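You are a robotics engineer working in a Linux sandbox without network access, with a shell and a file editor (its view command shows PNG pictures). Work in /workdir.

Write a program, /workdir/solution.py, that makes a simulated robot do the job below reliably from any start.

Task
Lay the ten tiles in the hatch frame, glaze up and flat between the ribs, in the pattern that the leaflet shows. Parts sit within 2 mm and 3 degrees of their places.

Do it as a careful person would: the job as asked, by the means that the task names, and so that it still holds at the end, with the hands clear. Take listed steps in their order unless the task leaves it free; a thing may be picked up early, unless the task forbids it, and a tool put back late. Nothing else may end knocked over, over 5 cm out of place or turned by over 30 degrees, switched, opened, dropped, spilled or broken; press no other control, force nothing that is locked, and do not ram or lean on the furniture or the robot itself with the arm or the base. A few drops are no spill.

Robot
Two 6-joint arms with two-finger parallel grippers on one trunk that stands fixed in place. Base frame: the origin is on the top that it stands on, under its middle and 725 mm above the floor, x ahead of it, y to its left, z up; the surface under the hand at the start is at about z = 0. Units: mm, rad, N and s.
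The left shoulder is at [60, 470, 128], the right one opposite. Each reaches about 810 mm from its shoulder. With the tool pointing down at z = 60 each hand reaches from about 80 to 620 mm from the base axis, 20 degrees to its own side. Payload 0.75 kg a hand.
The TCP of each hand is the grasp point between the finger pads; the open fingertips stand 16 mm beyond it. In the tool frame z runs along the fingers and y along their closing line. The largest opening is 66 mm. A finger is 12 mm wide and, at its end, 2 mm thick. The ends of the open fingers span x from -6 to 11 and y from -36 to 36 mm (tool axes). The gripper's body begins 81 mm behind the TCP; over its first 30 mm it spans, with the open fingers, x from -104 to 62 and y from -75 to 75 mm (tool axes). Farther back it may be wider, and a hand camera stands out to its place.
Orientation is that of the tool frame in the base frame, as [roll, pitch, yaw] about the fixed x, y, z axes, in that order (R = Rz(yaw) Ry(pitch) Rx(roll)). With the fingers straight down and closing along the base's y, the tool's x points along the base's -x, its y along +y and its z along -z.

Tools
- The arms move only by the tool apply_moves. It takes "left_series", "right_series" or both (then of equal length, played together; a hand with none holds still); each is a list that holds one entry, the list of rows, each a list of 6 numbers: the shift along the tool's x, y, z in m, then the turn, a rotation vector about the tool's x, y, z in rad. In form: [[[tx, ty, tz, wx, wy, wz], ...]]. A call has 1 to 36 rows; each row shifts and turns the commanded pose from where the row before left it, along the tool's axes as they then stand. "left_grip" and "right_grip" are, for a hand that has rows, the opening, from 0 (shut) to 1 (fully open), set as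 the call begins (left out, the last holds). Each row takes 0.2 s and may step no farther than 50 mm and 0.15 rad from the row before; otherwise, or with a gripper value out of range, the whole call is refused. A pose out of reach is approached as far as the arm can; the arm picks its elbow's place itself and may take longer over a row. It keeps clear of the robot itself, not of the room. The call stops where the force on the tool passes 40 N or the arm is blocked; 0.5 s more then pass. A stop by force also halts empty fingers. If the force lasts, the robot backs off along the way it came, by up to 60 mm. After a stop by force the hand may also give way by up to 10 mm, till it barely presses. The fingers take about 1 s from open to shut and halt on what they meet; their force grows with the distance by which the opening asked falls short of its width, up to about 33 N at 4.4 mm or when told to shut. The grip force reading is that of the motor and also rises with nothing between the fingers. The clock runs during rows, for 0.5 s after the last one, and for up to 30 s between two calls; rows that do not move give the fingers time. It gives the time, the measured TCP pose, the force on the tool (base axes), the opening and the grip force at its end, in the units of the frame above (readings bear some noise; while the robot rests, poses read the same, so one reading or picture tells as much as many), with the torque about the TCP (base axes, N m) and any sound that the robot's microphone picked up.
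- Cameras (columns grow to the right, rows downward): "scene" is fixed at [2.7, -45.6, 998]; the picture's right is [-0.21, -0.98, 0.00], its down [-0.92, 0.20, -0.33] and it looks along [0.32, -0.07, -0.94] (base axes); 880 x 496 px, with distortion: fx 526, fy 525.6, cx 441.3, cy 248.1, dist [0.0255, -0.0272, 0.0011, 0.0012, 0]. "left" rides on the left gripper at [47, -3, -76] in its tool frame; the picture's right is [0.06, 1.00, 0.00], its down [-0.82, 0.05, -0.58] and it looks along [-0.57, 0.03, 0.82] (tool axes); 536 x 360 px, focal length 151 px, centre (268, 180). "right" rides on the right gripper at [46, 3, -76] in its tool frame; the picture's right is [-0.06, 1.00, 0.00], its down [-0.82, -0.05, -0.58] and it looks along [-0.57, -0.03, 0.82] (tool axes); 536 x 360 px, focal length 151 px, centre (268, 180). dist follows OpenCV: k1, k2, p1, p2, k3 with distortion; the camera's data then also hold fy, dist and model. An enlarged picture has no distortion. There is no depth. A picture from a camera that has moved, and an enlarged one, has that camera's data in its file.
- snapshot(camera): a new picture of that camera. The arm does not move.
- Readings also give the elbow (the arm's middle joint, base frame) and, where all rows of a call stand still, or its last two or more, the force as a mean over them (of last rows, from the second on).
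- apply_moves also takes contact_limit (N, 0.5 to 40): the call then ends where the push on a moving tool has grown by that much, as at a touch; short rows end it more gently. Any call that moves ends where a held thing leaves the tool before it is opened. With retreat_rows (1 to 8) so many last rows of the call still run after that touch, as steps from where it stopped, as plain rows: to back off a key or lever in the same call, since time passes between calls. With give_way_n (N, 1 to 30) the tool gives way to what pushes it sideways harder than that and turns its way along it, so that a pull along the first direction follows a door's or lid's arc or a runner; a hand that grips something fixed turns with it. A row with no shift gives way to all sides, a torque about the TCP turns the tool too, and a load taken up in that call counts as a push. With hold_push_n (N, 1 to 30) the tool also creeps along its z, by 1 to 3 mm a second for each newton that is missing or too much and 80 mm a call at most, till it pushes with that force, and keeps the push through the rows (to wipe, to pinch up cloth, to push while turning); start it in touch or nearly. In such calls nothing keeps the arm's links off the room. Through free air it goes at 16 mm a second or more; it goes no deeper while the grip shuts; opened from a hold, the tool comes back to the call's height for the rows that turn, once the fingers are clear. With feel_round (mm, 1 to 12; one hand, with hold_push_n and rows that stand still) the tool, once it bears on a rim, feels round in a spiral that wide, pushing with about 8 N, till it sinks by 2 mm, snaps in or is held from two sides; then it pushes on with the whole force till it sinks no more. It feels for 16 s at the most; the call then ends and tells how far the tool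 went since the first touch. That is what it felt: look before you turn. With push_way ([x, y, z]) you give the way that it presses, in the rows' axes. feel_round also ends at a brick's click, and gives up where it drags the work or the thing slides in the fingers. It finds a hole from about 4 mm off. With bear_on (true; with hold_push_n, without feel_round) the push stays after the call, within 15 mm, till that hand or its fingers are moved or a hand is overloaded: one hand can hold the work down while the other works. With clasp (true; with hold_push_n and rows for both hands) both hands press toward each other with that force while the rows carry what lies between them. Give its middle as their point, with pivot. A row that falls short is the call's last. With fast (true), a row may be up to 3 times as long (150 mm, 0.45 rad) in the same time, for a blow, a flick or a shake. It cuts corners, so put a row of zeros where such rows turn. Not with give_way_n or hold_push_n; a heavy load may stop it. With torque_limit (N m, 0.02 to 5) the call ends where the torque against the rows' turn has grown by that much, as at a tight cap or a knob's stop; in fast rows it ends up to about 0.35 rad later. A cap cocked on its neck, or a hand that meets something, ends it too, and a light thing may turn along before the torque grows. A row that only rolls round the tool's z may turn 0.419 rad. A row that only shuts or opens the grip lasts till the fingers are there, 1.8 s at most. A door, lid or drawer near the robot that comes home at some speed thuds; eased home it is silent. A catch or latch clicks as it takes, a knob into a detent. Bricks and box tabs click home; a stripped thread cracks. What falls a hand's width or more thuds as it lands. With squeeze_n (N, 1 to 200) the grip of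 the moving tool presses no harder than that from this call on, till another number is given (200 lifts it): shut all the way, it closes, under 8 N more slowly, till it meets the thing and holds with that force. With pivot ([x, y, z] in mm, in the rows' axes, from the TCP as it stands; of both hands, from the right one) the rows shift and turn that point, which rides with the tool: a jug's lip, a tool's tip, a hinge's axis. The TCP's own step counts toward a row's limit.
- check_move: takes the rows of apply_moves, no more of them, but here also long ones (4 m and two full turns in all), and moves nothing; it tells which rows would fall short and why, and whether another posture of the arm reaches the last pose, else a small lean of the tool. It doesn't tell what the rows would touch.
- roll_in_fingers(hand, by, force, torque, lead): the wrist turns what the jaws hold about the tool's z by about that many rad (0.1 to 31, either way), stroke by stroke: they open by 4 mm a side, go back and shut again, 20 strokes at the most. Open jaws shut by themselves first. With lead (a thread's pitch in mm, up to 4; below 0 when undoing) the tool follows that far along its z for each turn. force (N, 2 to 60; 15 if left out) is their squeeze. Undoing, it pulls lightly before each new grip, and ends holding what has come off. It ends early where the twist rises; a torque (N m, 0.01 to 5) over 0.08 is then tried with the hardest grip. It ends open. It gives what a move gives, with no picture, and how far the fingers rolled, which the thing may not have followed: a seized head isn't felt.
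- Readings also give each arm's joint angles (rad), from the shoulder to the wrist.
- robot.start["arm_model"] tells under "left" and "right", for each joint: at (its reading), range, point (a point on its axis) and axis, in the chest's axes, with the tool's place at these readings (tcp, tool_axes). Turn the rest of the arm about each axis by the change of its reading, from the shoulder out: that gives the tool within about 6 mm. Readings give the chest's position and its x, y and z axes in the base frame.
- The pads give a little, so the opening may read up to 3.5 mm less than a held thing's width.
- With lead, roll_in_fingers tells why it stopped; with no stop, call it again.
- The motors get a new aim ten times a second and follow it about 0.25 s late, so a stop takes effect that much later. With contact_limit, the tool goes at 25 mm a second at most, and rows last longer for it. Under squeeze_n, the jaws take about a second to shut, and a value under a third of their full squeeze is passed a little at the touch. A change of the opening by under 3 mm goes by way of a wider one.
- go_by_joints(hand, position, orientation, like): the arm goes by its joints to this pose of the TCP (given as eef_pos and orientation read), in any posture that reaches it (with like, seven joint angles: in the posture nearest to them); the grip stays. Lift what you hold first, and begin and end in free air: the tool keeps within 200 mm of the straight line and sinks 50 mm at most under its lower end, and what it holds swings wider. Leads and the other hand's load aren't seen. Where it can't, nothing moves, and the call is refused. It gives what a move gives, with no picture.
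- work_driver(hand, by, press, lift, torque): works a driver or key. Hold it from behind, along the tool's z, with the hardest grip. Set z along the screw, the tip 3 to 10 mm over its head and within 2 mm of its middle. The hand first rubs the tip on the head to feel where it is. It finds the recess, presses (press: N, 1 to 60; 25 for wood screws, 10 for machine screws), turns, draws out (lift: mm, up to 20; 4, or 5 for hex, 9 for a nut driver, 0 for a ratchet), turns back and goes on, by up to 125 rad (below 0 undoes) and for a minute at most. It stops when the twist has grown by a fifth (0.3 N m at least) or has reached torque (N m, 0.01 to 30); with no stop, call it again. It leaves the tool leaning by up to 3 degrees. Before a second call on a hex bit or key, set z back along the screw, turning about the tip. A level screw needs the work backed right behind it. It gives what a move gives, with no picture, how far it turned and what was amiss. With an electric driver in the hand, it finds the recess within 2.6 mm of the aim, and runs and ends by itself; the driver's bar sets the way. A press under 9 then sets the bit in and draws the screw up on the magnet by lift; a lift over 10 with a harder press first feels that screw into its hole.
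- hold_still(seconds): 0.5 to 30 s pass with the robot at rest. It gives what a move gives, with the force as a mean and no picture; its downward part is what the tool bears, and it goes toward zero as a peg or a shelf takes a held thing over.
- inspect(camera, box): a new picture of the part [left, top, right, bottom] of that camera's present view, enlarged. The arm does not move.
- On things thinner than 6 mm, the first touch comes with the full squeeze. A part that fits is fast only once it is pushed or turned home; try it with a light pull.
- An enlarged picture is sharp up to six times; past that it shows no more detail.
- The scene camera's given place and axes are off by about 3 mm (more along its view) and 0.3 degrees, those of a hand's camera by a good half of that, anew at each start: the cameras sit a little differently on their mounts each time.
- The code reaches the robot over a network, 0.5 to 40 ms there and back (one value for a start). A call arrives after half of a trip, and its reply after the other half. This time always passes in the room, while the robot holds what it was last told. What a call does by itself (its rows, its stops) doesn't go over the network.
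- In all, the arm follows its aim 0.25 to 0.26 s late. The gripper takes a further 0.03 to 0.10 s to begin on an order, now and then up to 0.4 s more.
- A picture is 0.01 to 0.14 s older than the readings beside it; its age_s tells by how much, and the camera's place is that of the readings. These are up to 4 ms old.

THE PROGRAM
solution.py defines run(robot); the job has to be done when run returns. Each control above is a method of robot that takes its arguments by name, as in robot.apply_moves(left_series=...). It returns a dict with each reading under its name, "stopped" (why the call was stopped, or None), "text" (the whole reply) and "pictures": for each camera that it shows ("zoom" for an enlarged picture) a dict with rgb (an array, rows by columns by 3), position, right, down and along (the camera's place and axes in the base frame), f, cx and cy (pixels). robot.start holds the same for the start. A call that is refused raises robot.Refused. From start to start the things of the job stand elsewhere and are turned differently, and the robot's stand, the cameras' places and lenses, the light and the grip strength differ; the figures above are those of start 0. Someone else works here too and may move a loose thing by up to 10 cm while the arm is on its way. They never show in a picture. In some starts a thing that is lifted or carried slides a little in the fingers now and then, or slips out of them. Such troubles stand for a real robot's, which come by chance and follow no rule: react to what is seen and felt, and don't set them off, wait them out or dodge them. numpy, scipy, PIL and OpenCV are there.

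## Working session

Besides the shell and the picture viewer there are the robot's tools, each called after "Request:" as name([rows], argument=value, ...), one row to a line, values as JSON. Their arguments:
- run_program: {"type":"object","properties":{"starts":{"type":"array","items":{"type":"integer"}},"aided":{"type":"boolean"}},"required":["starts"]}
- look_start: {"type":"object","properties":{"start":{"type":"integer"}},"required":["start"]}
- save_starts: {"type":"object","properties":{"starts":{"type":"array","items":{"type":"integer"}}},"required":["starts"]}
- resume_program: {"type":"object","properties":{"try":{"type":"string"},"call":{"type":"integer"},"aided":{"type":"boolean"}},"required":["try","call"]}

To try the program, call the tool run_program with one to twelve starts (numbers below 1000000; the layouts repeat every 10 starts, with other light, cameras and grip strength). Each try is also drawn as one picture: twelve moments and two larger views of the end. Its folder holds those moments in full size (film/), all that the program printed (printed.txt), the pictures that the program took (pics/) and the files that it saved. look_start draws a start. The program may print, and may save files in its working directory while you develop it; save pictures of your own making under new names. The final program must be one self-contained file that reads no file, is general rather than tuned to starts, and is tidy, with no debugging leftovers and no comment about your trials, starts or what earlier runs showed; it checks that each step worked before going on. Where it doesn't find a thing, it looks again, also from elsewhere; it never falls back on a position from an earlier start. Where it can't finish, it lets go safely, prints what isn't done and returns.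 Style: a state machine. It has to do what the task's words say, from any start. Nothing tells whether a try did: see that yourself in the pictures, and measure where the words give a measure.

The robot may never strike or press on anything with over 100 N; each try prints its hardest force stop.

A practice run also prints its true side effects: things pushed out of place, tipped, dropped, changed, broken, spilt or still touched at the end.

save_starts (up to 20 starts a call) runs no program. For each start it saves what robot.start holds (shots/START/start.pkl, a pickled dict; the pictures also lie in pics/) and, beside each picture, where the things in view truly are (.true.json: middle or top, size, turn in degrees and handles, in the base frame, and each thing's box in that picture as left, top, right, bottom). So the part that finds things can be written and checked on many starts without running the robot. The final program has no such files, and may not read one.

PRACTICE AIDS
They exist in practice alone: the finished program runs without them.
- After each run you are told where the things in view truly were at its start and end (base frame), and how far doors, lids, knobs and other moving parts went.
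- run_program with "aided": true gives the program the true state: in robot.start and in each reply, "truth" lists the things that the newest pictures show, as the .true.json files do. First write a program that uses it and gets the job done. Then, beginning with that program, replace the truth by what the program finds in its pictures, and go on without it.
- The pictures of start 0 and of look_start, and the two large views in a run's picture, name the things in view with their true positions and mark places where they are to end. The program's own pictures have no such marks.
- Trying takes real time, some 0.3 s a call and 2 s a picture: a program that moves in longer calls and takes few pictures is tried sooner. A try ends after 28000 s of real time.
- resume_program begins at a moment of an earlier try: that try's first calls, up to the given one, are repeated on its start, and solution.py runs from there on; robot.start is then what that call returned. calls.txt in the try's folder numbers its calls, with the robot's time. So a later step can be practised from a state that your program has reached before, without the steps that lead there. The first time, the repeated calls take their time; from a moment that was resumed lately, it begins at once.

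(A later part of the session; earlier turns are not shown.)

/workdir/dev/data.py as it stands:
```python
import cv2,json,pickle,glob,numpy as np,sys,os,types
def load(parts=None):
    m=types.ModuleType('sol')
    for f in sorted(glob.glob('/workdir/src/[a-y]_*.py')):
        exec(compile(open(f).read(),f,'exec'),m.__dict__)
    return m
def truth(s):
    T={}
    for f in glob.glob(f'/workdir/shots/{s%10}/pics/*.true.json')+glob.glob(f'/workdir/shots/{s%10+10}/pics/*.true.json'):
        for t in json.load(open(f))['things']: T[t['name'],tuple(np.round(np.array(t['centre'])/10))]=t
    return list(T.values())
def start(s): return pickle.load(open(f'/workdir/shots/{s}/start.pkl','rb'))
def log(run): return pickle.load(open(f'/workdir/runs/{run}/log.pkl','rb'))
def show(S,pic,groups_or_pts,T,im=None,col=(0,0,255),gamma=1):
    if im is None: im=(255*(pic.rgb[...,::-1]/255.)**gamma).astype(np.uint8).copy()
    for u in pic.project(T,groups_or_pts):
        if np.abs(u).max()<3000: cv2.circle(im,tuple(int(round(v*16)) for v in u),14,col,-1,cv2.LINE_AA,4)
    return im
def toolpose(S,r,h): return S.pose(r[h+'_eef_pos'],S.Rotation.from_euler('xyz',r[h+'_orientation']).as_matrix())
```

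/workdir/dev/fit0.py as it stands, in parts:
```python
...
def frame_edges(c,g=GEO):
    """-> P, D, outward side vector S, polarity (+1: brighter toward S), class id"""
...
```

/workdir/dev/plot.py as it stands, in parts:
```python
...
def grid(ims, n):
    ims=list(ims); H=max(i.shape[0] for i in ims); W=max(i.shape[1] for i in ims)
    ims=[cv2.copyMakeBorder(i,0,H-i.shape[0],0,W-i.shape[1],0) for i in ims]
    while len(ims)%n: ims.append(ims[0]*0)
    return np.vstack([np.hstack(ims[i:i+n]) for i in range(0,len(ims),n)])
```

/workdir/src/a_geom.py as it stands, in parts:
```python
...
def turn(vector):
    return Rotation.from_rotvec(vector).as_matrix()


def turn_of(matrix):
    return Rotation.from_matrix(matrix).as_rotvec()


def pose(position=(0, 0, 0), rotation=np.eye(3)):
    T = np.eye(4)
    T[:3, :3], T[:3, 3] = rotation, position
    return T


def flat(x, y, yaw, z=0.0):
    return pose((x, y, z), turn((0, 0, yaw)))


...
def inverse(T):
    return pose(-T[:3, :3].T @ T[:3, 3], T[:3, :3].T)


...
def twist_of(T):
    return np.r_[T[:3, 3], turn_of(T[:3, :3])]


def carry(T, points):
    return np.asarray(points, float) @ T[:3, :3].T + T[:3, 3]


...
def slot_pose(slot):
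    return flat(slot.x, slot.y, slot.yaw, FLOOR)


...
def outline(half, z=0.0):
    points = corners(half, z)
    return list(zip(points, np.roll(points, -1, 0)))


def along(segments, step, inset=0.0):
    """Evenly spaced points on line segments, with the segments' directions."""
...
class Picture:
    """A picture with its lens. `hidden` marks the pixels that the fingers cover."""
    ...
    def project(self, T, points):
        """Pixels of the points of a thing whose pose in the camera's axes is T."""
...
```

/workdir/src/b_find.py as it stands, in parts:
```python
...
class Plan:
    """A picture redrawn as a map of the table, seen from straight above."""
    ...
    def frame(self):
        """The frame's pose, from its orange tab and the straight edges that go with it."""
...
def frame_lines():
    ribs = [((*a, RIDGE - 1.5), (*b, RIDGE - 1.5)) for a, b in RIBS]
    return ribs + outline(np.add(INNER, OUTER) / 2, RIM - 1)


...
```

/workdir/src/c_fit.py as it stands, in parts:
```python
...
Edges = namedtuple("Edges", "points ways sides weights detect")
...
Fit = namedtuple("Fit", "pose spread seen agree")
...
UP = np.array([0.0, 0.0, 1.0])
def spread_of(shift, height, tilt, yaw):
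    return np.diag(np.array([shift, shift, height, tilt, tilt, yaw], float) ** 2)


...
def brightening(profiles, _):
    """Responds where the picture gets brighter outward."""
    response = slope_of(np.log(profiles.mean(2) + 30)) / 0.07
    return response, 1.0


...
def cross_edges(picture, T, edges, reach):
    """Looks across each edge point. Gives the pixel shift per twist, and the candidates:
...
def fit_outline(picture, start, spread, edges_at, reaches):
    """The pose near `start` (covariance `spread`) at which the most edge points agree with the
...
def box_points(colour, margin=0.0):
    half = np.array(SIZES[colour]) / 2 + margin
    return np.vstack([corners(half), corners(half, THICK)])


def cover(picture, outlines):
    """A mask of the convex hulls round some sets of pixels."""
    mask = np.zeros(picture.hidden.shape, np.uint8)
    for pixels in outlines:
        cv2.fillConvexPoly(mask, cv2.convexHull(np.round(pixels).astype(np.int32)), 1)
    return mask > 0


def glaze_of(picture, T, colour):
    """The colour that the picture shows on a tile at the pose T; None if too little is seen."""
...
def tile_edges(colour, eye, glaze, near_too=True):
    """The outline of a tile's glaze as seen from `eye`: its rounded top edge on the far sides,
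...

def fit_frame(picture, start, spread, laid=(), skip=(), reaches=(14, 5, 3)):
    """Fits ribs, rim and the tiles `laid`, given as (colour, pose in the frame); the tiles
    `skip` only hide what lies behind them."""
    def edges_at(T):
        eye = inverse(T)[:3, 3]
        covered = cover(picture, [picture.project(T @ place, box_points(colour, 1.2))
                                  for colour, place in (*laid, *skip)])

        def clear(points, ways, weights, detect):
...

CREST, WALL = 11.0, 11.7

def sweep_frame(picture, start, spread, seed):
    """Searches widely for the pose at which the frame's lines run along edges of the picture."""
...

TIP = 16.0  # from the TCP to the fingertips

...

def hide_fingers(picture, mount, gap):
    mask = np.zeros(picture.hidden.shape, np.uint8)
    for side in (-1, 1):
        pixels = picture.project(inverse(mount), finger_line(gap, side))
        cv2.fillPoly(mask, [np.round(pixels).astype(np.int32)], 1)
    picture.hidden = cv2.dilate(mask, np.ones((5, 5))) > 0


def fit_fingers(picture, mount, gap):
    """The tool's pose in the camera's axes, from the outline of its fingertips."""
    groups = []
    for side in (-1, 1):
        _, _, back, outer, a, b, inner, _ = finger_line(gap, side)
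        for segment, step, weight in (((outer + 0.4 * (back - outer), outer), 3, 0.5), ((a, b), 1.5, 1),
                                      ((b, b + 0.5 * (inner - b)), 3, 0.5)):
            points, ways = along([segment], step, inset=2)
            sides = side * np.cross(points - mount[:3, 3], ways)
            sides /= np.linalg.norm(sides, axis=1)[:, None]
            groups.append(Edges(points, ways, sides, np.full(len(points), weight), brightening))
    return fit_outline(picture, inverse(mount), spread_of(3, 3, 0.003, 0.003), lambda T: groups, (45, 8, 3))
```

View /workdir/v/a.png

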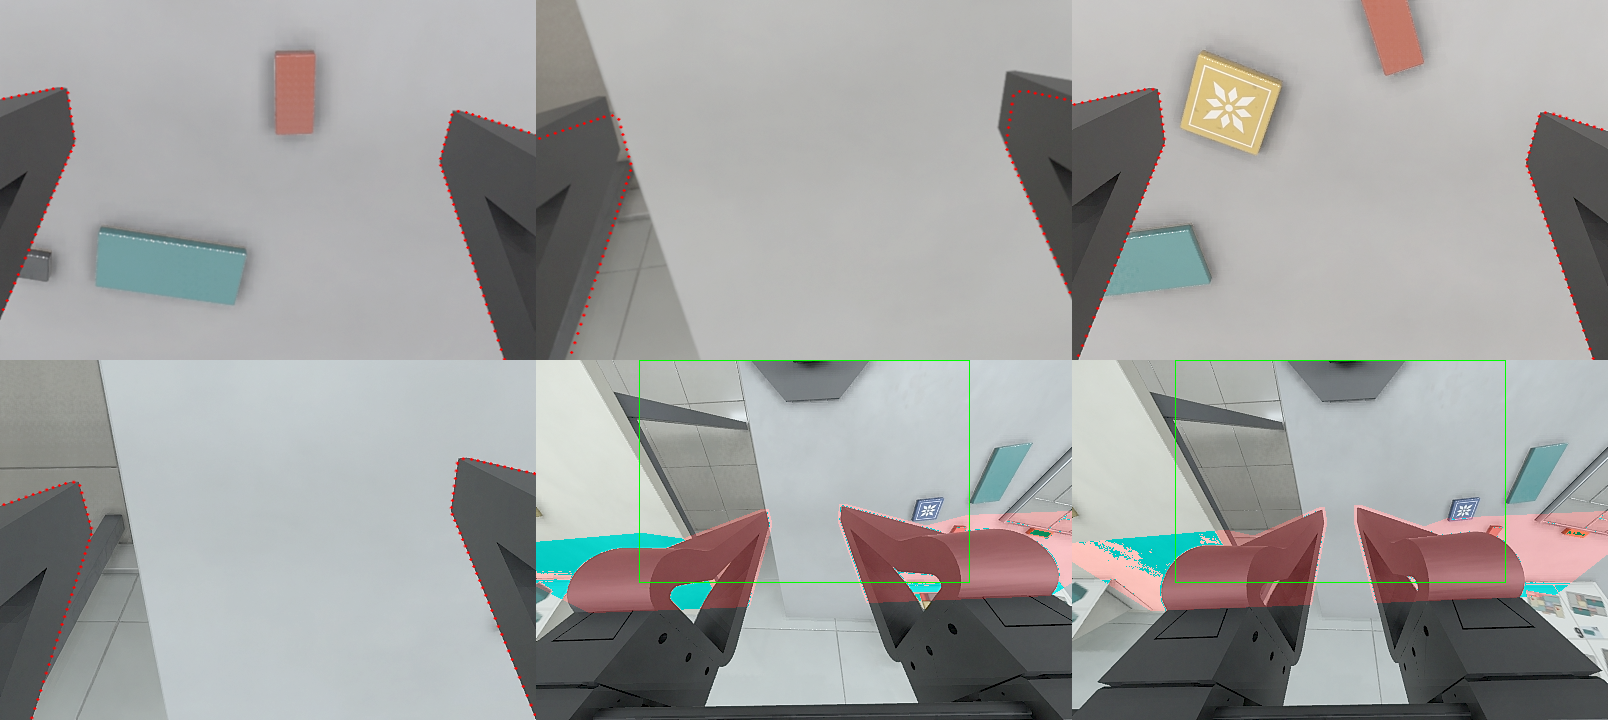

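```bash
cd /workdir && python3 - <<'EOF'
s=open('src/c_fit.py').read()
a=s.index('TIP = 16.0'); b=s.index('def hide_fingers')
s=s[:a]+'''# A hand's axes: origin between the fingertips, x to the camera's side, y along the closing line,
# z up the fingers.
HAND = pose((2.3, 0, 16), np.diag([1.0, -1.0, -1.0]))  # in the tool's axes


def finger_line(gap, side):
    """A finger's outline in the hand's axes: knuckle, back, tip, inner edge and root."""
    points = np.array([[21, 55, 60], [21, 20, 57], [13, 20, 40], [5, 1.8, 0], [5, 0, 0],
                       [-5, 0, 0], [-23.5, 5.5, 50], [-60, 0, 80], [-60, 300, 80], [5, 300, 70]])
    return (points + [0, gap / 2, 0]) * [1, side, 1]


'''+s[b:]
s=s.replace('''The tool's pose in the camera's axes, from''','''The hand's pose in the camera's axes, from''')
s=s.replace('''_, _, back, outer, a, b, inner, _ = finger_line(gap, side)''','''back, outer, a, b, inner = finger_line(gap, side)[2:7]''')
s=s.replace("sides = side * np.cross(points - mount[:3, 3], ways)","sides = side * np.cross(ways, points - mount[:3, 3])")
open('src/c_fit.py','w').write(s)
EOF
cat > src/d_arm.py <<'EOF'


# ---------------------------------------------------------------- the arms

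JOINTS = [0, 1, 3, 4, 5, 6]  # of the seven angles that are read, these move
OPEN = 66.0


class Chain:
    """An arm's geometry as the robot gives it, from the joints to the hand."""

    def __init__(self, start, name):
        model, chest = start["arm_model"][name], np.array(start["chest position"], float)
        self.at = np.array(model["at"])[JOINTS]
        self.points = np.array(model["point"])[JOINTS] + chest
        self.axes = np.array(model["axis"], float)[JOINTS]
        self.axes /= np.linalg.norm(self.axes, axis=1)[:, None]
        self.limits = np.array(model["range"])[JOINTS]
        u, _, vt = np.linalg.svd(np.array(model["tool_axes"]).T)
        self.hand = pose(np.array(model["tcp"]) + chest, u @ vt) @ HAND

    def forward(self, q):
        """The hand's pose, and where each joint's axis lies and points."""
        T, points, axes = np.eye(4), [], []
        for point, axis, R in zip(self.points, self.axes, turn(self.axes * (q - self.at)[:, None])):
            points.append(carry(T, point))
            axes.append(T[:3, :3] @ axis)
            T = T @ pose(point - R @ point, R)
        return T @ self.hand, np.array(points), np.array(axes)

    def jacobian(self, q, point=None):
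        """Shift of a point that rides with the hand, and the hand's turn, for each joint."""
        T, points, axes = self.forward(q)
        point = T[:3, 3] if point is None else point
        return T, np.vstack([np.cross(axes, point - points).T, axes.T])

    def solve(self, target, q):
        """The joint angles near q for a pose of the hand; None if there are none."""
        weights = np.array([1, 1, 1, 300, 300, 300])
        for _ in range(40):
            T, J = self.jacobian(q)
            error = weights * np.r_[target[:3, 3] - T[:3, 3], turn_of(target[:3, :3] @ T[:3, :3].T)]
            if np.abs(error).max() < 0.005:
                return q
            J *= weights[:, None]
            step = np.linalg.solve(J.T @ J + 4 * np.eye(6), J.T @ error)
            q = q + step * min(1, 0.5 / np.abs(step).max())
        return None

    def load(self, q):
        """A measure of the torque that the arm's weight puts on each joint."""
        T, points, axes = self.forward(q)
        masses = [((points[1] + points[2]) / 2, 2), ((points[2] + points[4]) / 2, 3),
                  (0.65 * points[4] + 0.35 * T[:3, 3], 6)]
        return np.array([sum(np.cross(UP, at - points[j]) @ axes[j] for at, reach in masses if j < reach)
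                         for j in range(6)]) / 1000


class Calibration:
    """How the true joint angles differ from those read: an offset each and a bend under load.
    A Kalman filter learns both from the things that the hand's camera sees on the table."""

    def __init__(self, chain):
        self.chain = chain
        self.state = np.zeros(12)
        self.spread = np.diag(np.r_[0.02, 0.02, 0.03, 0.04, 0.05, 0.04, 0, 0.02, 0.04, 0.05, 0.05, 0] ** 2)

    def true(self, q):
        return q + self.state[:6] + self.state[6:] * self.chain.load(q)

    def read(self, true):
        q = true - self.state[:6]
        for _ in range(2):
            q = q + true - self.true(q)
        return q

    def hand(self, q):
        return self.chain.forward(self.true(q))[0]

    def effect(self, q, place):
        """How a thing seen at `place` seems to move, in its own axes, with each state."""
        J = np.kron(np.eye(2), place[:3, :3].T) @ self.chain.jacobian(self.true(q), place[:3, 3])[1]
        return np.hstack([J, J * self.chain.load(q)])

    def doubt(self, q, place):
        J = self.effect(q, place)
        return J @ self.spread @ J.T + spread_of(1.0, 0.8, 0.008, 0.008)

    def learn(self, q, in_hand, place, spread):
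        """A thing that lies at `place` was seen at `in_hand`, both together within `spread`."""
        self.spread = self.spread + np.diag(np.r_[np.full(6, 0.001), np.zeros(6)] ** 2)
        before, noise = self.state, spread + spread_of(0.7, 0.5, 0.005, 0.005)
        for _ in range(2):
            seen = self.hand(q) @ in_hand
            J = self.effect(q, seen)
            error = twist_of(inverse(seen) @ place) + J @ (self.state - before)
            S = J @ self.spread @ J.T + noise
            S = S + noise * max(0, error @ np.linalg.solve(S, error) / 8 - 1)
            gain = self.spread @ J.T @ np.linalg.inv(S)
            self.state = before + gain @ error
        self.spread = self.spread - gain @ J @ self.spread
EOF
cat > dev/t_cal.py <<'EOF'
from data import *; from plot import *; import time
S=load(); globals().update(S.__dict__)
np.set_printoptions(precision=1, suppress=True, linewidth=220)
ims=[];OUT=[]
deg=np.r_[1,1,1,57.3,57.3,57.3]
for s in (4,12,23,36):
    L=log(f'007_start{s}'); st=L[0][2]; M={}; K={}; n={}
    for k,a,r,cmd in L:
        if k=='look' and a['tag']=='scene': p=Picture(r['pictures']['scene']); F=Plan(p,p.place).frame()
        if k=='move': last=r
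        if k=='look' and (a['tag']=='fing' or a['tag']=='fing2' and 45<last['right_finger_gap']<55):
            h=a['cam']; p=Picture(r['pictures']['zoom']); M0=inverse(toolpose(S,st,h)@HAND)@Picture(st['pictures'][h]).place
            f=fit_fingers(p,M0,min(66,last[h+'_finger_gap']))
            if f.agree>.85*f.seen and h not in M: M[h]=inverse(f.pose)
    t=[t for t in truth(s) if 'frame' in t['name']][0]; Ft=flat(*t['centre'][:2],np.radians(t['yaw'])); print('scene frame vs truth',twist_of(inverse(Ft)@F)*deg)
    for k,a,r,cmd in L:
        if k=='move': last=r
        if k=='look' and a['tag']=='cal':
            h=a['cam']; t0=time.time()
            if h not in K: K[h]=Calibration(Chain(st,h)); n[h]=0; Fh=F
            C=K[h]; q=C.chain.solve(toolpose(S,last,h)@HAND,np.array(last[h+'_joint angles'])[JOINTS])
            p=Picture(r['pictures']['zoom']); hide_fingers(p,M[h],66)
            T0=inverse(C.hand(q)@M[h])@Fh; sp=C.doubt(q,Fh)+spread_of(4,.1,.001,.02)
            fs=[fit_frame(p,sweep_frame(p,T0,sp,sd),spread_of(5,5,.03,.03)) for sd in range(3 if n[h]<3 else 1)]
            f=max(fs,key=lambda f:f.agree); ok=f.agree>.55*f.seen and f.agree>40
            e=twist_of(inverse(Fh)@C.hand(q)@M[h]@f.pose)
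            print(s,h[0],f.seen,[g.agree for g in fs],'pred err',e*deg,'sd',np.sqrt(np.diag(sp))*deg,'fit sd',np.sqrt(np.diag(f.spread))*deg*10,'%.1fs'%(time.time()-t0),'' if ok else 'BAD')
            if ok:
                C.learn(q,M[h]@f.pose,Fh,f.spread); n[h]+=1; OUT.append((s,h,q,M[h],f,r['pictures']['zoom'],Fh))
            if not ok or n[h]==1: ims.append(show(S,p,along(frame_lines(),4)[0],f.pose))
    for h in K: print(h,np.degrees(K[h].state))
pickle.dump([(s,h,q,M_,tuple(f),p,F) for s,h,q,M_,f,p,F in OUT],open('v/o7.pkl','wb'))
cv2.imwrite('v/a.png',cv2.resize(grid(ims[:20],4),None,fx=.8,fy=.8,interpolation=cv2.INTER_AREA))
EOF
python3 dev/t_cal.py
```

```text
scene frame vs truth [ -9.3 -10.2   0.    0.    0.    0. ]
4 l 153 [141, 141, 141] pred err [ 9.3  2.7 -1.9 -0.4 -0.7 -2.8] sd [16.2 19.3 16.6  3.7  2.6  2.9] fit sd [1.1 1.  1.6 2.1 1.4 0.8] 1.6s 
4 l 198 [192, 192, 192] pred err [ 0.6  1.   1.3 -0.1 -0.4 -0.1] sd [4.2 4.2 1.3 0.6 0.6 1.3] fit sd [1.2 0.9 1.6 2.4 1.4 0.8] 1.6s 
4 l 83 [79, 83, 79] pred err [-0.4 -0.5  1.3 -0.4 -0.1 -0. ] sd [4.2 4.2 1.  0.5 0.5 1.3] fit sd [1.1 0.8 1.8 3.1 2.6 1. ] 1.4s 
4 l 175 [158] pred err [ 1.7 -4.2  1.6 -0.8 -0.5 -0.1] sd [4.2 4.2 1.1 0.5 0.5 1.2] fit sd [1.  1.1 2.2 2.9 2.6 0.9] 0.5s 
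4 l 73 [66] pred err [-4.  -1.1 -0.7  0.1 -0.1  0.3] sd [4.2 4.2 1.4 0.5 0.5 1.2] fit sd [1.  0.9 1.5 1.8 2.4 1.2] 0.5s 
4 l 146 [136] pred err [ 2.5 -0.6 -0.1 -0.4  0.2  0.1] sd [4.2 4.2 1.  0.5 0.5 1.2] fit sd [1.4 1.7 2.3 2.1 2.3 1.3] 0.5s 
4 l 127 [120] pred err [-1.2  1.1  0.1  0.2  0.2  0.1] sd [4.2 4.2 1.1 0.5 0.5 1.2] fit sd [1.2 0.7 2.  3.  1.7 0.7] 0.5s 
4 l 165 [152] pred err [-0.7 -2.2  0.3  0.1  0.1  0.1] sd [4.2 4.2 0.9 0.5 0.5 1.2] fit sd [1.1 1.  2.1 2.5 1.7 1.1] 0.4s 
4 l 85 [77] pred err [ 0.4 -0.1  0.2  0.3 -0.1  0. ] sd [4.2 4.2 1.  0.5 0.5 1.2] fit sd [0.9 1.  1.5 2.  1.7 1.1] 0.4s 
4 l 164 [162] pred err [ 1.4  0.6 -0.2 -0.1  0.1  0.1] sd [4.2 4.2 0.9 0.5 0.5 1.2] fit sd [1.1 0.7 1.4 1.8 1.6 0.8] 0.6s 
4 r 151 [134, 134, 134] pred err [10.7  4.4 -0.5  2.4 -0.9  4.1] sd [19.5 18.4 23.1  2.4  3.9  2.8] fit sd [2.5 1.4 3.1 3.8 2.7 1.2] 1.5s 
4 r 137 [101, 123, 123] pred err [ 1.   0.2 -0.4 -0.3  0.3  0. ] sd [4.2 4.2 1.  0.6 0.5 1.3] fit sd [2.1 1.4 2.8 3.4 2.3 1.2] 1.5s 
4 r 105 [101, 101, 101] pred err [ 0.   0.9 -0.1 -0.4  0.3  0.1] sd [4.2 4.2 0.9 0.6 0.5 1.3] fit sd [1.8 1.4 3.  3.3 2.8 1.5] 1.6s 
4 r 146 [133] pred err [ 0.8  0.8 -0.  -0.2 -0.   0. ] sd [4.2 4.2 0.9 0.5 0.5 1.2] fit sd [1.6 1.5 2.7 3.6 2.8 1.4] 0.5s 
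4 r 136 [127] pred err [-0.9  0.5  0.8  0.2 -0.   0. ] sd [4.2 4.2 1.  0.5 0.5 1.2] fit sd [1.8 1.4 2.4 2.5 2.4 1.3] 0.6s 
4 r 124 [95] pred err [ 1.2  1.7 -3.5 -0.8 -0.5  0.1] sd [4.1 4.2 0.9 0.5 0.5 1.2] fit sd [1.7 1.5 2.6 3.3 3.1 1.3] 0.5s 
4 r 124 [114] pred err [-1.  -1.7  2.2 -0.   0.4  0. ] sd [4.2 4.2 1.  0.5 0.5 1.2] fit sd [2.  1.5 2.8 3.1 2.5 1.4] 0.5s 
4 r 203 [177] pred err [ 0.6 -1.6  0.4 -0.3 -0.2  0.1] sd [4.2 4.2 0.9 0.5 0.5 1.2] fit sd [1.4 1.1 2.2 2.5 2.2 0.9] 0.5s 
4 r 153 [138] pred err [ 0.2 -0.1  0.4 -0.  -0.3  0.1] sd [4.1 4.2 0.9 0.5 0.5 1.2] fit sd [2.2 1.5 2.8 3.2 2.1 1.3] 0.5s 
4 r 114 [101] pred err [-0.9  0.4 -0.4 -0.1  0.3  0.1] sd [4.1 4.2 0.9 0.5 0.5 1.2] fit sd [1.8 1.4 2.5 2.8 2.1 1.3] 0.5s 
left [-0.2 -0.9  0.2 -1.6 -0.   3.1  0.   0.5  1.3 -0.  -1.1  0. ]
right [-0.2  1.  -1.9  1.9 -0.1  4.   0.   0.5 -1.3 -0.2  0.1  0. ]
scene frame vs truth [  5.2 -11.6   0.    0.    0.    1. ]
12 l 160 [121, 121, 121] pred err [-3.6  4.8  3.3  1.2  0.6 -3.5] sd [19.2 18.8 23.2  2.9  3.5  2.8] fit sd [1.8 2.3 3.5 3.  3.6 1.6] 1.5s 
12 l 93 [66, 64, 88] pred err [ 1.3 -0.9  0.2  0.3 -0.7 -0.1] sd [4.2 4.2 1.  0.6 0.6 1.3] fit sd [1.4 2.1 3.7 4.5 3.9 1.4] 1.7s 
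12 l 97 [73, 73, 73] pred err [ 1.3  0.1 -1.2  0.6 -0.   0.1] sd [4.2 4.2 1.  0.6 0.5 1.3] fit sd [3.7 1.8 4.1 3.5 3.6 1.8] 1.5s 
12 l 151 [129] pred err [-0.9  0.6  0.4  0.2 -0.4  0.1] sd [4.2 4.2 1.  0.5 0.5 1.2] fit sd [1.6 1.7 3.  4.1 4.  1.4] 0.5s 
12 l 147 [126] pred err [-0.3  0.3  0.4 -0.2 -0.2  0. ] sd [4.2 4.2 0.9 0.5 0.5 1.2] fit sd [1.5 1.8 2.9 3.5 4.  1.2] 0.6s 
12 l 100 [90] pred err [ 0.5  0.1  0.   0.1 -0.7 -0.1] sd [4.2 4.2 1.  0.5 0.5 1.2] fit sd [1.8 2.3 4.2 3.5 5.6 1.7] 0.5s 
12 l 81 [73] pred err [-0.3 -0.4 -1.4  0.4  0.  -0.4] sd [4.1 4.2 1.  0.5 0.5 1.2] fit sd [2.3 2.  5.3 5.6 6.4 1.7] 0.5s 
12 l 96 [96] pred err [ 0.   1.7 -0.6  0.7  1.1  0. ] sd [4.2 4.2 1.  0.5 0.5 1.2] fit sd [1.1 1.3 3.2 2.9 4.  1.1] 0.5s 
12 l 107 [100] pred err [ 0.8 -0.5  0.5 -0.4 -0.3 -0.3] sd [4.2 4.2 1.  0.5 0.5 1.2] fit sd [1.9 2.1 3.3 3.6 3.5 1.6] 0.5s 
12 l 108 [96] pred err [-0.3 -1.5  1.5 -0.6  0.1  0.1] sd [4.2 4.2 0.9 0.5 0.5 1.2] fit sd [1.2 2.7 2.8 3.  3.8 1.4] 0.6s 
12 r 96 [96, 96, 96] pred err [-0.   2.6  2.  -2.4 -0.4 -3. ] sd [17.6 14.8 14.3  2.6  3.5  3. ] fit sd [1.1 0.8 2.8 3.3 1.8 1. ] 1.5s 
12 r 180 [168, 168, 169] pred err [-0.9 -1.  -0.9  0.  -0.1  0.1] sd [4.2 4.2 1.2 0.6 0.6 1.3] fit sd [0.9 1.  1.6 1.7 1.8 0.9] 1.5s 
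12 r 149 [149, 149, 149] pred err [ 0.9  1.  -0.5 -0.2  0.1  0.1] sd [4.2 4.2 0.9 0.5 0.5 1.3] fit sd [1.1 1.  1.7 2.4 1.6 0.9] 1.5s 
12 r 135 [134] pred err [ 2.   1.  -0.   0.1 -0.2  0.1] sd [4.2 4.2 0.9 0.5 0.5 1.2] fit sd [0.9 0.9 1.4 1.8 1.7 0.8] 0.5s 
12 r 142 [141] pred err [-0.7  0.2  0.2 -0.4  0.2  0.1] sd [4.2 4.2 0.9 0.5 0.5 1.2] fit sd [1.  0.9 1.3 1.8 1.3 0.9] 0.5s 
12 r 88 [87] pred err [-0.5  0.4 -0.2  0.1 -0.1 -0. ] sd [4.2 4.2 0.9 0.5 0.5 1.2] fit sd [1.1 0.8 1.5 1.9 2.1 0.9] 0.5s 
12 r 108 [103] pred err [ 0.9 -0.6 -0.2  0.   0.  -0. ] sd [4.2 4.2 0.9 0.5 0.5 1.2] fit sd [0.7 0.8 1.1 1.4 1.4 0.6] 0.5s 
12 r 163 [140] pred err [-0.4 -1.7 -3.2 -1.3 -2.5  0.2] sd [4.2 4.2 1.  0.5 0.5 1.2] fit sd [1.5 1.2 2.6 2.7 2.6 1. ] 0.5s 
12 r 207 [204] pred err [-0.7 -1.4 -0.9  0.2  0.4  0. ] sd [4.2 4.2 1.3 0.5 0.5 1.2] fit sd [0.9 1.2 1.9 2.9 1.8 0.9] 0.4s 
12 r 113 [113] pred err [-0.9  0.4  1.2  0.2  0.3  0. ] sd [4.2 4.2 1.  0.5 0.5 1.2] fit sd [0.8 1.  1.5 1.6 1.7 0.7] 0.5s 
left [ 0.2  0.6 -0.5  1.6  0.4  3.7  0.   0.1 -0.4  0.4 -0.2  0. ]
right [ 1.5 -1.5  1.6 -2.1 -1.8 -0.4  0.   0.7 -0.2 -0.1 -0.5  0. ]
scene frame vs truth [  0.  -12.6   0.    0.    0.    0. ]
23 l 48 [41, 41, 41] pred err [-0.2 17.5 -4.7 -3.4 -4.1  6. ] sd [17.7 18.5 25.6  3.1  3.3  2.9] fit sd [ 8.7 11.5 15.   8.1  8.6  3.7] 1.3s 
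23 l 29 [30, 29, 30] pred err [ 3.  -8.4 -7.5 -5.5  3.2 -2.9] sd [4.3 4.3 2.  0.8 0.8 1.3] fit sd [15.4 18.9 16.8 10.6 10.9  6.4] 1.4s BAD
23 l 50 [38, 38, 39] pred err [-6.6 -1.2  3.7  3.1  6.   1.9] sd [4.3 4.3 1.9 0.9 0.8 1.3] fit sd [ 8.6  6.7 10.8  9.6 10.9  4.7] 1.4s BAD
23 l 85 [73, 57, 56] pred err [-2.5 -6.8  3.   0.8  1.   0.4] sd [4.3 4.4 1.9 0.8 0.8 1.4] fit sd [5.3 3.6 5.  4.7 6.  2.4] 1.4s 
23 l 55 [50, 51, 49] pred err [-10.9  -3.4  11.4  -0.4   0.2   0.1] sd [4.3 4.2 1.3 0.7 0.7 1.3] fit sd [5.7 5.  4.9 4.7 7.  3.4] 1.4s 
23 l 91 [90] pred err [-2.8 -1.6  8.6  0.2  0.5  0. ] sd [4.4 4.4 1.5 0.7 0.7 1.3] fit sd [6.  3.9 5.6 4.2 6.5 2.6] 0.5s 
23 l 78 [77] pred err [-3.2 -1.9  7.  -0.9  0.5  0.1] sd [4.4 4.3 1.3 0.6 0.6 1.3] fit sd [ 4.7  7.8 10.1  6.1  6.5  3. ] 0.5s 
23 l 72 [66] pred err [-2.1 -2.   3.6 -1.4  0.4 -0.1] sd [4.2 4.2 1.4 0.6 0.6 1.3] fit sd [ 4.2  5.1 10.1  6.9  6.3  2.5] 0.5s 
23 l 56 [54] pred err [-0.4  0.8 -9.1  0.9 -1.3  0.1] sd [4.2 4.2 1.2 0.5 0.5 1.3] fit sd [5.3 8.3 8.  8.5 8.8 3.5] 0.5s 
23 l 72 [64] pred err [-4.4 -0.2  1.2  1.   1.8  0.6] sd [4.2 4.2 1.2 0.5 0.5 1.3] fit sd [7.1 5.  6.4 4.2 6.8 3.5] 0.5s 
23 r 204 [173, 173, 173] pred err [-3.4 -3.4  2.6 -1.9  1.2 -0.7] sd [20.9 16.1 12.7  2.5  3.6  2.9] fit sd [1.  1.3 2.1 2.3 2.3 1.1] 1.5s 
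23 r 177 [176, 176, 176] pred err [ 1.   0.2 -0.5 -0.5  0.  -0. ] sd [4.2 4.2 1.1 0.6 0.6 1.3] fit sd [0.8 1.1 1.7 2.3 1.5 0.8] 1.5s 
23 r 172 [169, 169, 169] pred err [ 1.5 -0.   0.4 -0.4  0.2  0.1] sd [4.2 4.2 1.  0.5 0.5 1.3] fit sd [1.1 1.  1.8 2.1 1.5 0.9] 1.5s 
23 r 146 [136] pred err [ 1.3  1.1 -0.1 -0.3 -0.1  0.1] sd [4.2 4.2 1.1 0.5 0.5 1.2] fit sd [0.9 0.9 1.7 2.  1.7 0.8] 0.5s 
23 r 204 [195] pred err [ 0.5  0.2 -0.1 -0.1  0.2  0.1] sd [4.2 4.2 0.9 0.5 0.5 1.2] fit sd [1.2 1.2 1.8 1.8 1.6 0.9] 0.6s 
23 r 194 [187] pred err [-1.2  0.   0.3  0.   0.1  0.1] sd [4.2 4.2 0.9 0.5 0.5 1.2] fit sd [0.8 1.1 1.7 2.3 1.5 0.8] 0.5s 
23 r 170 [165] pred err [-0.3 -2.7  0.5 -0.1  0.   0.1] sd [4.2 4.2 0.9 0.5 0.5 1.2] fit sd [1.  0.9 2.1 2.4 1.8 0.9] 0.5s 
23 r 143 [140] pred err [ 0.9 -1.1 -0.4 -0.2 -0.1 -0. ] sd [4.2 4.2 1.  0.5 0.5 1.2] fit sd [1.  0.9 1.3 1.7 1.2 0.9] 0.5s 
23 r 137 [109] pred err [-1.8  0.8  0.9 -0.5  0.5 -0.1] sd [4.2 4.2 0.9 0.5 0.5 1.2] fit sd [1.  1.4 2.6 2.9 2.9 1.1] 0.5s 
23 r 181 [173] pred err [ 0.8  0.9 -0.7  0.5 -0.2  0.1] sd [4.2 4.2 0.9 0.5 0.5 1.2] fit sd [1.1 1.  2.4 2.7 2.2 0.9] 0.6s 
left [ 1.6 -1.1  0.7 -3.4 -0.2 -4.8  0.   1.1 -0.8  0.3 -0.6  0. ]
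right [ 1.3  0.3 -0.4 -2.5  0.4  1.5  0.   0.1  0.1  0.4 -0.2  0. ]
scene frame vs truth [  0.1 -15.7   0.    0.    0.   -0. ]
36 l 220 [218, 218, 218] pred err [-0.6 11.7 -1.6  1.4  1.6 -2.7] sd [18.6 18.6 16.4  3.1  3.2  2.9] fit sd [1.1 0.9 2.1 2.5 1.9 0.8] 1.5s 
36 l 175 [173, 173, 173] pred err [ 0.2  0.8  0.9  0.2 -0.1 -0. ] sd [4.2 4.2 1.2 0.6 0.6 1.3] fit sd [1.  0.8 1.7 2.3 1.4 0.8] 1.5s 
36 l 178 [177, 177, 177] pred err [ 1.2 -1.5  1.5  0.3 -0.1  0.1] sd [4.2 4.2 1.  0.5 0.5 1.3] fit sd [1.3 1.  1.8 2.4 1.4 1. ] 1.5s 
36 l 130 [127] pred err [-2.3 -1.2 -0.3 -0.4  0.4  0.1] sd [4.2 4.2 0.9 0.5 0.5 1.2] fit sd [1.  0.8 1.9 1.7 1.8 0.7] 0.5s 
36 l 108 [107] pred err [ 0.3  0.5  0.8  0.6 -0.2 -0. ] sd [4.2 4.2 0.9 0.5 0.5 1.2] fit sd [1.3 1.1 2.2 2.2 2.5 1. ] 0.4s 
36 l 131 [127] pred err [-0.5  1.  -0.4  0.5  0.1  0.3] sd [4.2 4.2 1.  0.5 0.5 1.2] fit sd [1.  0.8 2.  2.6 2.  0.7] 0.5s 
36 l 111 [109] pred err [-0.8  0.2  0.6 -0.3  0.1 -0. ] sd [4.2 4.2 0.9 0.5 0.5 1.2] fit sd [1.1 1.  2.3 2.1 2.  1.1] 0.5s 
36 l 185 [179] pred err [-0.7 -1.  -0.6  0.3  0.3 -0.1] sd [4.2 4.2 0.9 0.5 0.5 1.2] fit sd [1.1 1.  2.1 2.7 1.9 0.8] 0.5s 
36 l 152 [150] pred err [ 0.8  0.7  0.8  0.   0.2 -0.2] sd [4.2 4.2 1.  0.5 0.5 1.2] fit sd [1.1 0.8 1.7 2.8 1.6 0.8] 0.4s 
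36 l 199 [198] pred err [ 1.1 -0.3 -0.5 -0.1  0.   0. ] sd [4.2 4.2 1.  0.5 0.5 1.2] fit sd [1.  0.8 1.7 2.1 1.8 0.7] 0.5s 
36 r 162 [147, 147, 147] pred err [-6.5  2.1  6.5 -2.2  2.4 -2.1] sd [19.2 17.8 21.6  2.5  3.8  2.8] fit sd [1.8 1.4 2.4 3.1 2.  1.2] 1.6s 
36 r 161 [152, 151, 124] pred err [ 1.6  0.5 -1.3 -0.7  0.1  0.1] sd [4.2 4.2 1.2 0.6 0.5 1.3] fit sd [0.9 1.2 2.4 2.7 2.1 0.8] 1.4s 
36 r 128 [127, 128, 128] pred err [ 0.7  0.1  0.  -0.6 -0.1  0.2] sd [4.2 4.2 0.9 0.5 0.5 1.3] fit sd [0.8 1.3 2.5 2.8 2.4 0.9] 1.5s 
36 r 139 [134] pred err [ 0.9  1.2 -0.5 -0.4 -0.2 -0. ] sd [4.2 4.2 0.9 0.5 0.5 1.2] fit sd [1.  1.1 2.9 2.4 3.4 0.9] 0.5s 
36 r 152 [151] pred err [-0.2 -0.   0.3  0.1  0.   0.1] sd [4.1 4.2 0.9 0.5 0.5 1.2] fit sd [0.9 1.2 2.1 2.8 2.4 0.9] 0.5s 
36 r 149 [142] pred err [-0.8 -0.6  0.3  0.3  0.4  0.1] sd [4.1 4.2 0.9 0.5 0.5 1.2] fit sd [1.  1.4 2.3 2.7 2.4 0.9] 0.5s 
36 r 139 [136] pred err [ 0.2 -1.  -0.3  0.2  0.3  0.1] sd [4.1 4.2 0.9 0.5 0.5 1.2] fit sd [0.7 1.3 2.5 2.3 2.3 0.8] 0.5s 
36 r 206 [206] pred err [ 1.4 -1.2  0.2  0.  -0.1  0.2] sd [4.2 4.2 0.9 0.5 0.5 1.2] fit sd [1.  1.2 2.1 3.1 2.  0.8] 0.5s 
36 r 150 [148] pred err [-0.1  0.7  0.4  0.   0.5 -0.2] sd [4.2 4.2 0.9 0.5 0.5 1.2] fit sd [0.8 1.4 2.3 2.3 2.3 0.8] 0.5s 
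36 r 151 [145] pred err [-0.3  1.   0.2  0.3  0.1 -0.2] sd [4.1 4.2 0.9 0.5 0.5 1.2] fit sd [1.  1.4 2.2 2.8 2.2 0.9] 0.5s 
left [-0.3 -1.4  1.4  2.3 -0.5  1.8  0.   0.2  0.8  0.5 -1.2  0. ]
right [ 1.6  0.5 -1.1 -3.3  1.8 -0.2  0.   0.4 -0.5  0.7  0.5  0. ]
```

```bash
cd /workdir && python3 - <<'EOF'
s=open('src/c_fit.py').read()
a=s.index('def fit_frame'); b=s.index('CREST, WALL')
s=s[:a]+'''def frame_edges(picture, T, laid=(), loose=()):
    """Ribs, rim and the tiles `laid`, given as (colour, pose in the frame). The `loose` tiles
    only hide what lies behind them."""
    eye = inverse(T)[:3, 3]
    covered = cover(picture, [picture.project(T @ place, box_points(colour, 1.2))
                              for colour, place in (*laid, *loose)])

    def clear(points, ways, weights, detect):
        u = np.round(picture.project(T, points)).astype(int)
        keep = ((u >= 0) & (u < covered.shape[::-1])).all(1) & (weights > 0)
        keep[keep] = ~covered[u[keep, 1], u[keep, 0]]
        return Edges(points[keep], ways[keep], np.cross(ways[keep], UP), weights[keep], detect)

    points, ways = along([((*a, CREST), (*b, CREST)) for a, b in RIBS], 6.5)
    between_crossings = np.abs((points * ways).sum(1) % 26 - 13) < 9
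    groups = [clear(points, ways, 1.0 * between_crossings, light_line)]
    for half, z, detect in ((INNER, WALL, brightening), (OUTER, RIM, any_step)):
        points, ways = along(outline(half, z), 6.5, inset=4)
        slant = ((points - eye) * np.cross(ways, UP)).sum(1) / (eye[2] - z)
        weights = np.where(slant > 0.1, 0.7, 0.4) if half is INNER else 0.4 * (slant > 0)
        groups.append(clear(points, ways, weights, detect))
    for colour, place in laid:
        glaze = glaze_of(picture, T @ place, colour)
        if glaze is not None:
            e, R = tile_edges(colour, inverse(T @ place)[:3, 3], glaze, near_too=False), place[:3, :3].T
            groups.append(Edges(carry(place, e.points), e.ways @ R, e.sides @ R, 0.3 * e.weights, e.detect))
    return groups


def fit_frame(picture, start, spread, laid=(), loose=(), reaches=(14, 5, 3)):
    return fit_outline(picture, start, spread, lambda T: frame_edges(picture, T, laid, loose), reaches)


'''+s[b:]
open('src/c_fit.py','w').write(s)
EOF
cat > dev/t_res.py <<'EOF'
from data import *; from plot import *; import time
S=load(); globals().update(S.__dict__)
np.set_printoptions(precision=2, suppress=True, linewidth=220)
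O=pickle.load(open('v/o7.pkl','rb')); R=[[],[],[],[]]
for s,h,q,M,f,d,F in O:
    f=Fit(*f)
    if f.agree<.93*f.seen or f.seen<100: continue
    p=Picture(d); hide_fingers(p,M,66); T=f.pose; eye=inverse(T)[:3,3]
    G=frame_edges(p,T)[:3]; e=G[0]
    sg=np.sign(((e.points-eye)*e.sides).sum(1))[:,None]; G[0]=e._replace(sides=e.sides*sg)
    G.append(G[0]._replace(points=e.points+UP*1.0,detect=lambda pr,sc:(-brightening(pr,sc)[0],1.)))
    for c,e in enumerate(G):
        if not len(e.points): continue
        J,i,off,st,seen=cross_edges(p,T,e,9); sc=(J[:,:3]*e.sides).sum(1); k=((e.points-eye)*e.sides).sum(1)/(eye[2]-e.points[:,2])
        R[c].append(np.c_[k[i],off/sc[i],st,np.full(len(i),s),np.abs(e.sides[i,0])])
ims=[]
for c in range(4):
    r=np.vstack(R[c]); H=np.histogram2d(r[:,1],r[:,0],[np.linspace(-4,4,161),np.linspace(-1,1.6,66)],weights=r[:,2]**2)[0]
    H=(255*(H/np.maximum(H.max(0),3))**.7).astype(np.uint8)[::-1]; im=cv2.applyColorMap(cv2.resize(H,None,fx=7,fy=3,interpolation=cv2.INTER_NEAREST),cv2.COLORMAP_VIRIDIS)
    for v in range(-3,4): cv2.line(im,(0,240-v*60),(455,240-v*60),(255,255,255) if v==0 else (120,120,120))
    for k in(0,1): cv2.line(im,(175+175*k,0),(175+175*k,480),(160,160,160))
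    cv2.putText(im,['rib core','inner','outer','rib far edge z12'][c],(5,15),0,.5,(255,255,255)); ims.append(im)
cv2.imwrite('v/a.png',grid(ims,4))
EOF
python3 dev/t_res.py
```

```text
(no output)
```

View /workdir/v/a.png

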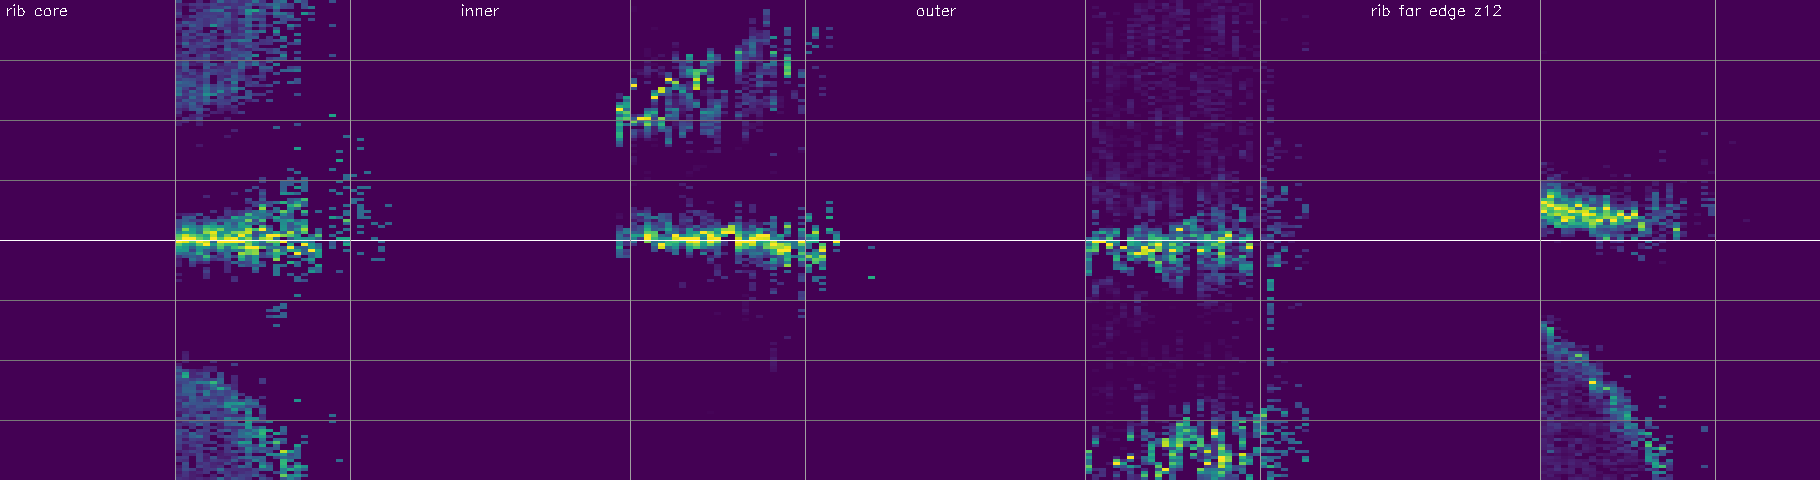

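```bash
cd /workdir
cat > dev/t.py <<'EOF'
from data import *
S=load(); globals().update(S.__dict__)
np.set_printoptions(precision=0, suppress=True, linewidth=220)
sh=np.array([[60,470],[60,-470]])
def pts(t): 
    W=flat(*t['centre'][:2],np.radians(t['yaw'])); return carry(W,along(outline(np.array(t['size'][:2])/2),3)[0])[:,:2]
for s in range(10):
    tr=truth(s); fr=[t for t in tr if 'frame' in t['name']][0]; lf=[t for t in tr if 'leaf' in t['name']][0]
    F=flat(*fr['centre'][:2],np.radians(fr['yaw']))@pose((0,-8.5,0)); Lf=flat(*lf['centre'][:2],np.radians(lf['yaw']))
    d=np.array([np.linalg.norm((F@slot_pose(k))[:2,3]-sh,axis=1) for k in SLOTS])
    print(s,'slots L',d[:,0],'R',d[:,1])
    o=[]
    for t in tr:
        if 'tile' not in t['name']: continue
        c=np.array(t['centre'][:2]); l=carry(inverse(Lf),[*c,0]); cl=-96-l[1] if abs(l[0])<290 else 999
        gap=min(np.linalg.norm(pts(t)[:,None]-pts(u),axis=2).min() for u in tr if u is not t)
        o.append('%s L%.0f R%.0f%s g%.0f'%(t['name'][:2],*np.linalg.norm(c-sh,axis=1),' leaf%.0f'%cl if cl<130 else '',gap))
    print('   ',' | '.join(o))
print(Chain(start(0),'left').limits*57.3, Chain(start(0),'left').axes*10, Chain(start(0),'left').points)
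EOF
python3 dev/t.py
```

```text
0 slots L [723. 673. 695. 686. 723. 697. 763. 634. 632. 766.] R [340. 379. 423. 405. 296. 317. 362. 372. 436. 285.]
    lo L850 R230 g29 | lo L601 R723 g87 | lo L1022 R409 leaf116 g23 | lo L525 R501 g27 | sq L942 R151 g45 | sq L365 R692 g59 | na L475 R635 g55 | na L875 R339 g34 | na L366 R607 g71 | na L969 R321 g23
1 slots L [660. 612. 642. 630. 655. 630. 705. 569. 578. 700.] R [377. 423. 455. 441. 342. 366. 384. 427. 481. 319.]
    lo L798 R246 g35 | lo L570 R761 g81 | lo L1050 R356 g28 | lo L420 R552 g57 | sq L995 R261 g28 | sq L442 R653 g33 | na L522 R656 g33 | na L880 R312 leaf116 g43 | na L315 R678 g86 | na L1049 R224 g28
2 slots L [651. 608. 648. 632. 636. 613. 702. 558. 583. 683.] R [413. 461. 489. 477. 382. 407. 415. 469. 519. 355.]
    lo L805 R257 g51 | lo L490 R748 g55 | lo L1026 R360 leaf119 g45 | lo L415 R560 g22 | sq L917 R263 g45 | sq L401 R703 g55 | na L444 R591 g22 | na L899 R389 leaf120 g71 | na L280 R710 g91 | na L1077 R270 g80
3 slots L [700. 660. 704. 686. 681. 659. 753. 607. 639. 728.] R [345. 395. 417. 407. 320. 346. 341. 410. 452. 288.]
    lo L866 R157 g17 | lo L510 R762 g38 | lo L1014 R349 g38 | lo L427 R541 g85 | sq L898 R248 g17 | sq L445 R712 g38 | na L524 R582 g79 | na L831 R466 leaf87 g60 | na L382 R813 g56 | na L1103 R335 g38
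4 slots L [498. 480. 543. 518. 456. 445. 556. 423. 494. 497.] R [594. 646. 643. 643. 590. 615. 565. 679. 696. 546.]
    lo L511 R447 g52 | lo L419 R999 g32 | lo L814 R428 g90 | lo L249 R757 g87 | sq L652 R391 g85 | sq L201 R923 g52 | na L446 R904 leaf110 g32 | na L718 R560 leaf91 g64 | na L283 R1015 g52 | na L729 R254 g91
5 slots L [723. 676. 705. 693. 717. 693. 769. 632. 641. 763.] R [347. 389. 429. 412. 306. 328. 364. 386. 447. 290.]
    lo L878 R247 g55 | lo L462 R749 g40 | lo L1077 R411 g88 | lo L499 R570 g43 | sq L970 R155 g50 | sq L404 R651 g43 | na L565 R671 g40 | na L933 R443 leaf76 g49 | na L313 R763 g71 | na L1054 R240 g50
6 slots L [497. 460. 510. 490. 474. 453. 552. 405. 448. 520.] R [573. 624. 642. 634. 550. 575. 564. 640. 681. 517.]
    lo L633 R414 g46 | lo L449 R907 g72 | lo L762 R549 leaf83 g40 | lo L234 R723 g93 | sq L751 R381 g57 | sq L306 R920 g58 | na L377 R792 g61 | na L700 R489 g40 | na L243 R988 g58 | na L875 R417 g74
7 slots L [622. 573. 602. 590. 617. 592. 666. 531. 538. 662.] R [451. 493. 532. 516. 410. 433. 465. 490. 551. 394.]
    lo L772 R313 g30 | lo L467 R834 g61 | lo L943 R396 g46 | lo L378 R631 g28 | sq L852 R224 g30 | sq L334 R725 g28 | na L431 R712 g53 | na L808 R457 leaf99 g46 | na L250 R735 g50 | na L909 R298 g41
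8 slots L [697. 653. 692. 676. 683. 660. 747. 603. 627. 729.] R [411. 454. 491. 476. 372. 395. 423. 454. 512. 353.]
    lo L806 R173 g62 | lo L568 R770 g54 | lo L972 R433 leaf51 g26 | lo L487 R545 g31 | sq L926 R209 g62 | sq L461 R748 g54 | na L601 R633 leaf94 g43 | na L933 R349 g35 | na L348 R706 g85 | na L1033 R313 g81
9 slots L [669. 622. 655. 641. 660. 636. 715. 576. 590. 706.] R [421. 463. 502. 486. 380. 403. 435. 460. 521. 364.]
    lo L831 R380 leaf106 g37 | lo L478 R777 g50 | lo L1057 R340 g56 | lo L428 R530 g56 | sq L903 R218 g88 | sq L315 R657 g74 | na L428 R652 g25 | na L919 R373 leaf60 g33 | na L402 R728 g25 | na L1093 R268 g56
[[-175.  175.]
 [-104.   70.]
 [   2.  178.]
 [-175.  175.]
 [-105.  126.]
 [-175.  175.]] [[  0.   0. -10.]
 [  9.   4.   0.]
 [  9.   4.   0.]
 [ -4.   9.  -3.]
 [  9.   4.  -0.]
 [  0.  -0.  10.]] [[ 60. 470.  80.]
 [ 60. 470. 128.]
 [163. 261. 326.]
 [249.  88. 380.]
 [291.   2. 408.]
 [290.   3. 303.]]
```

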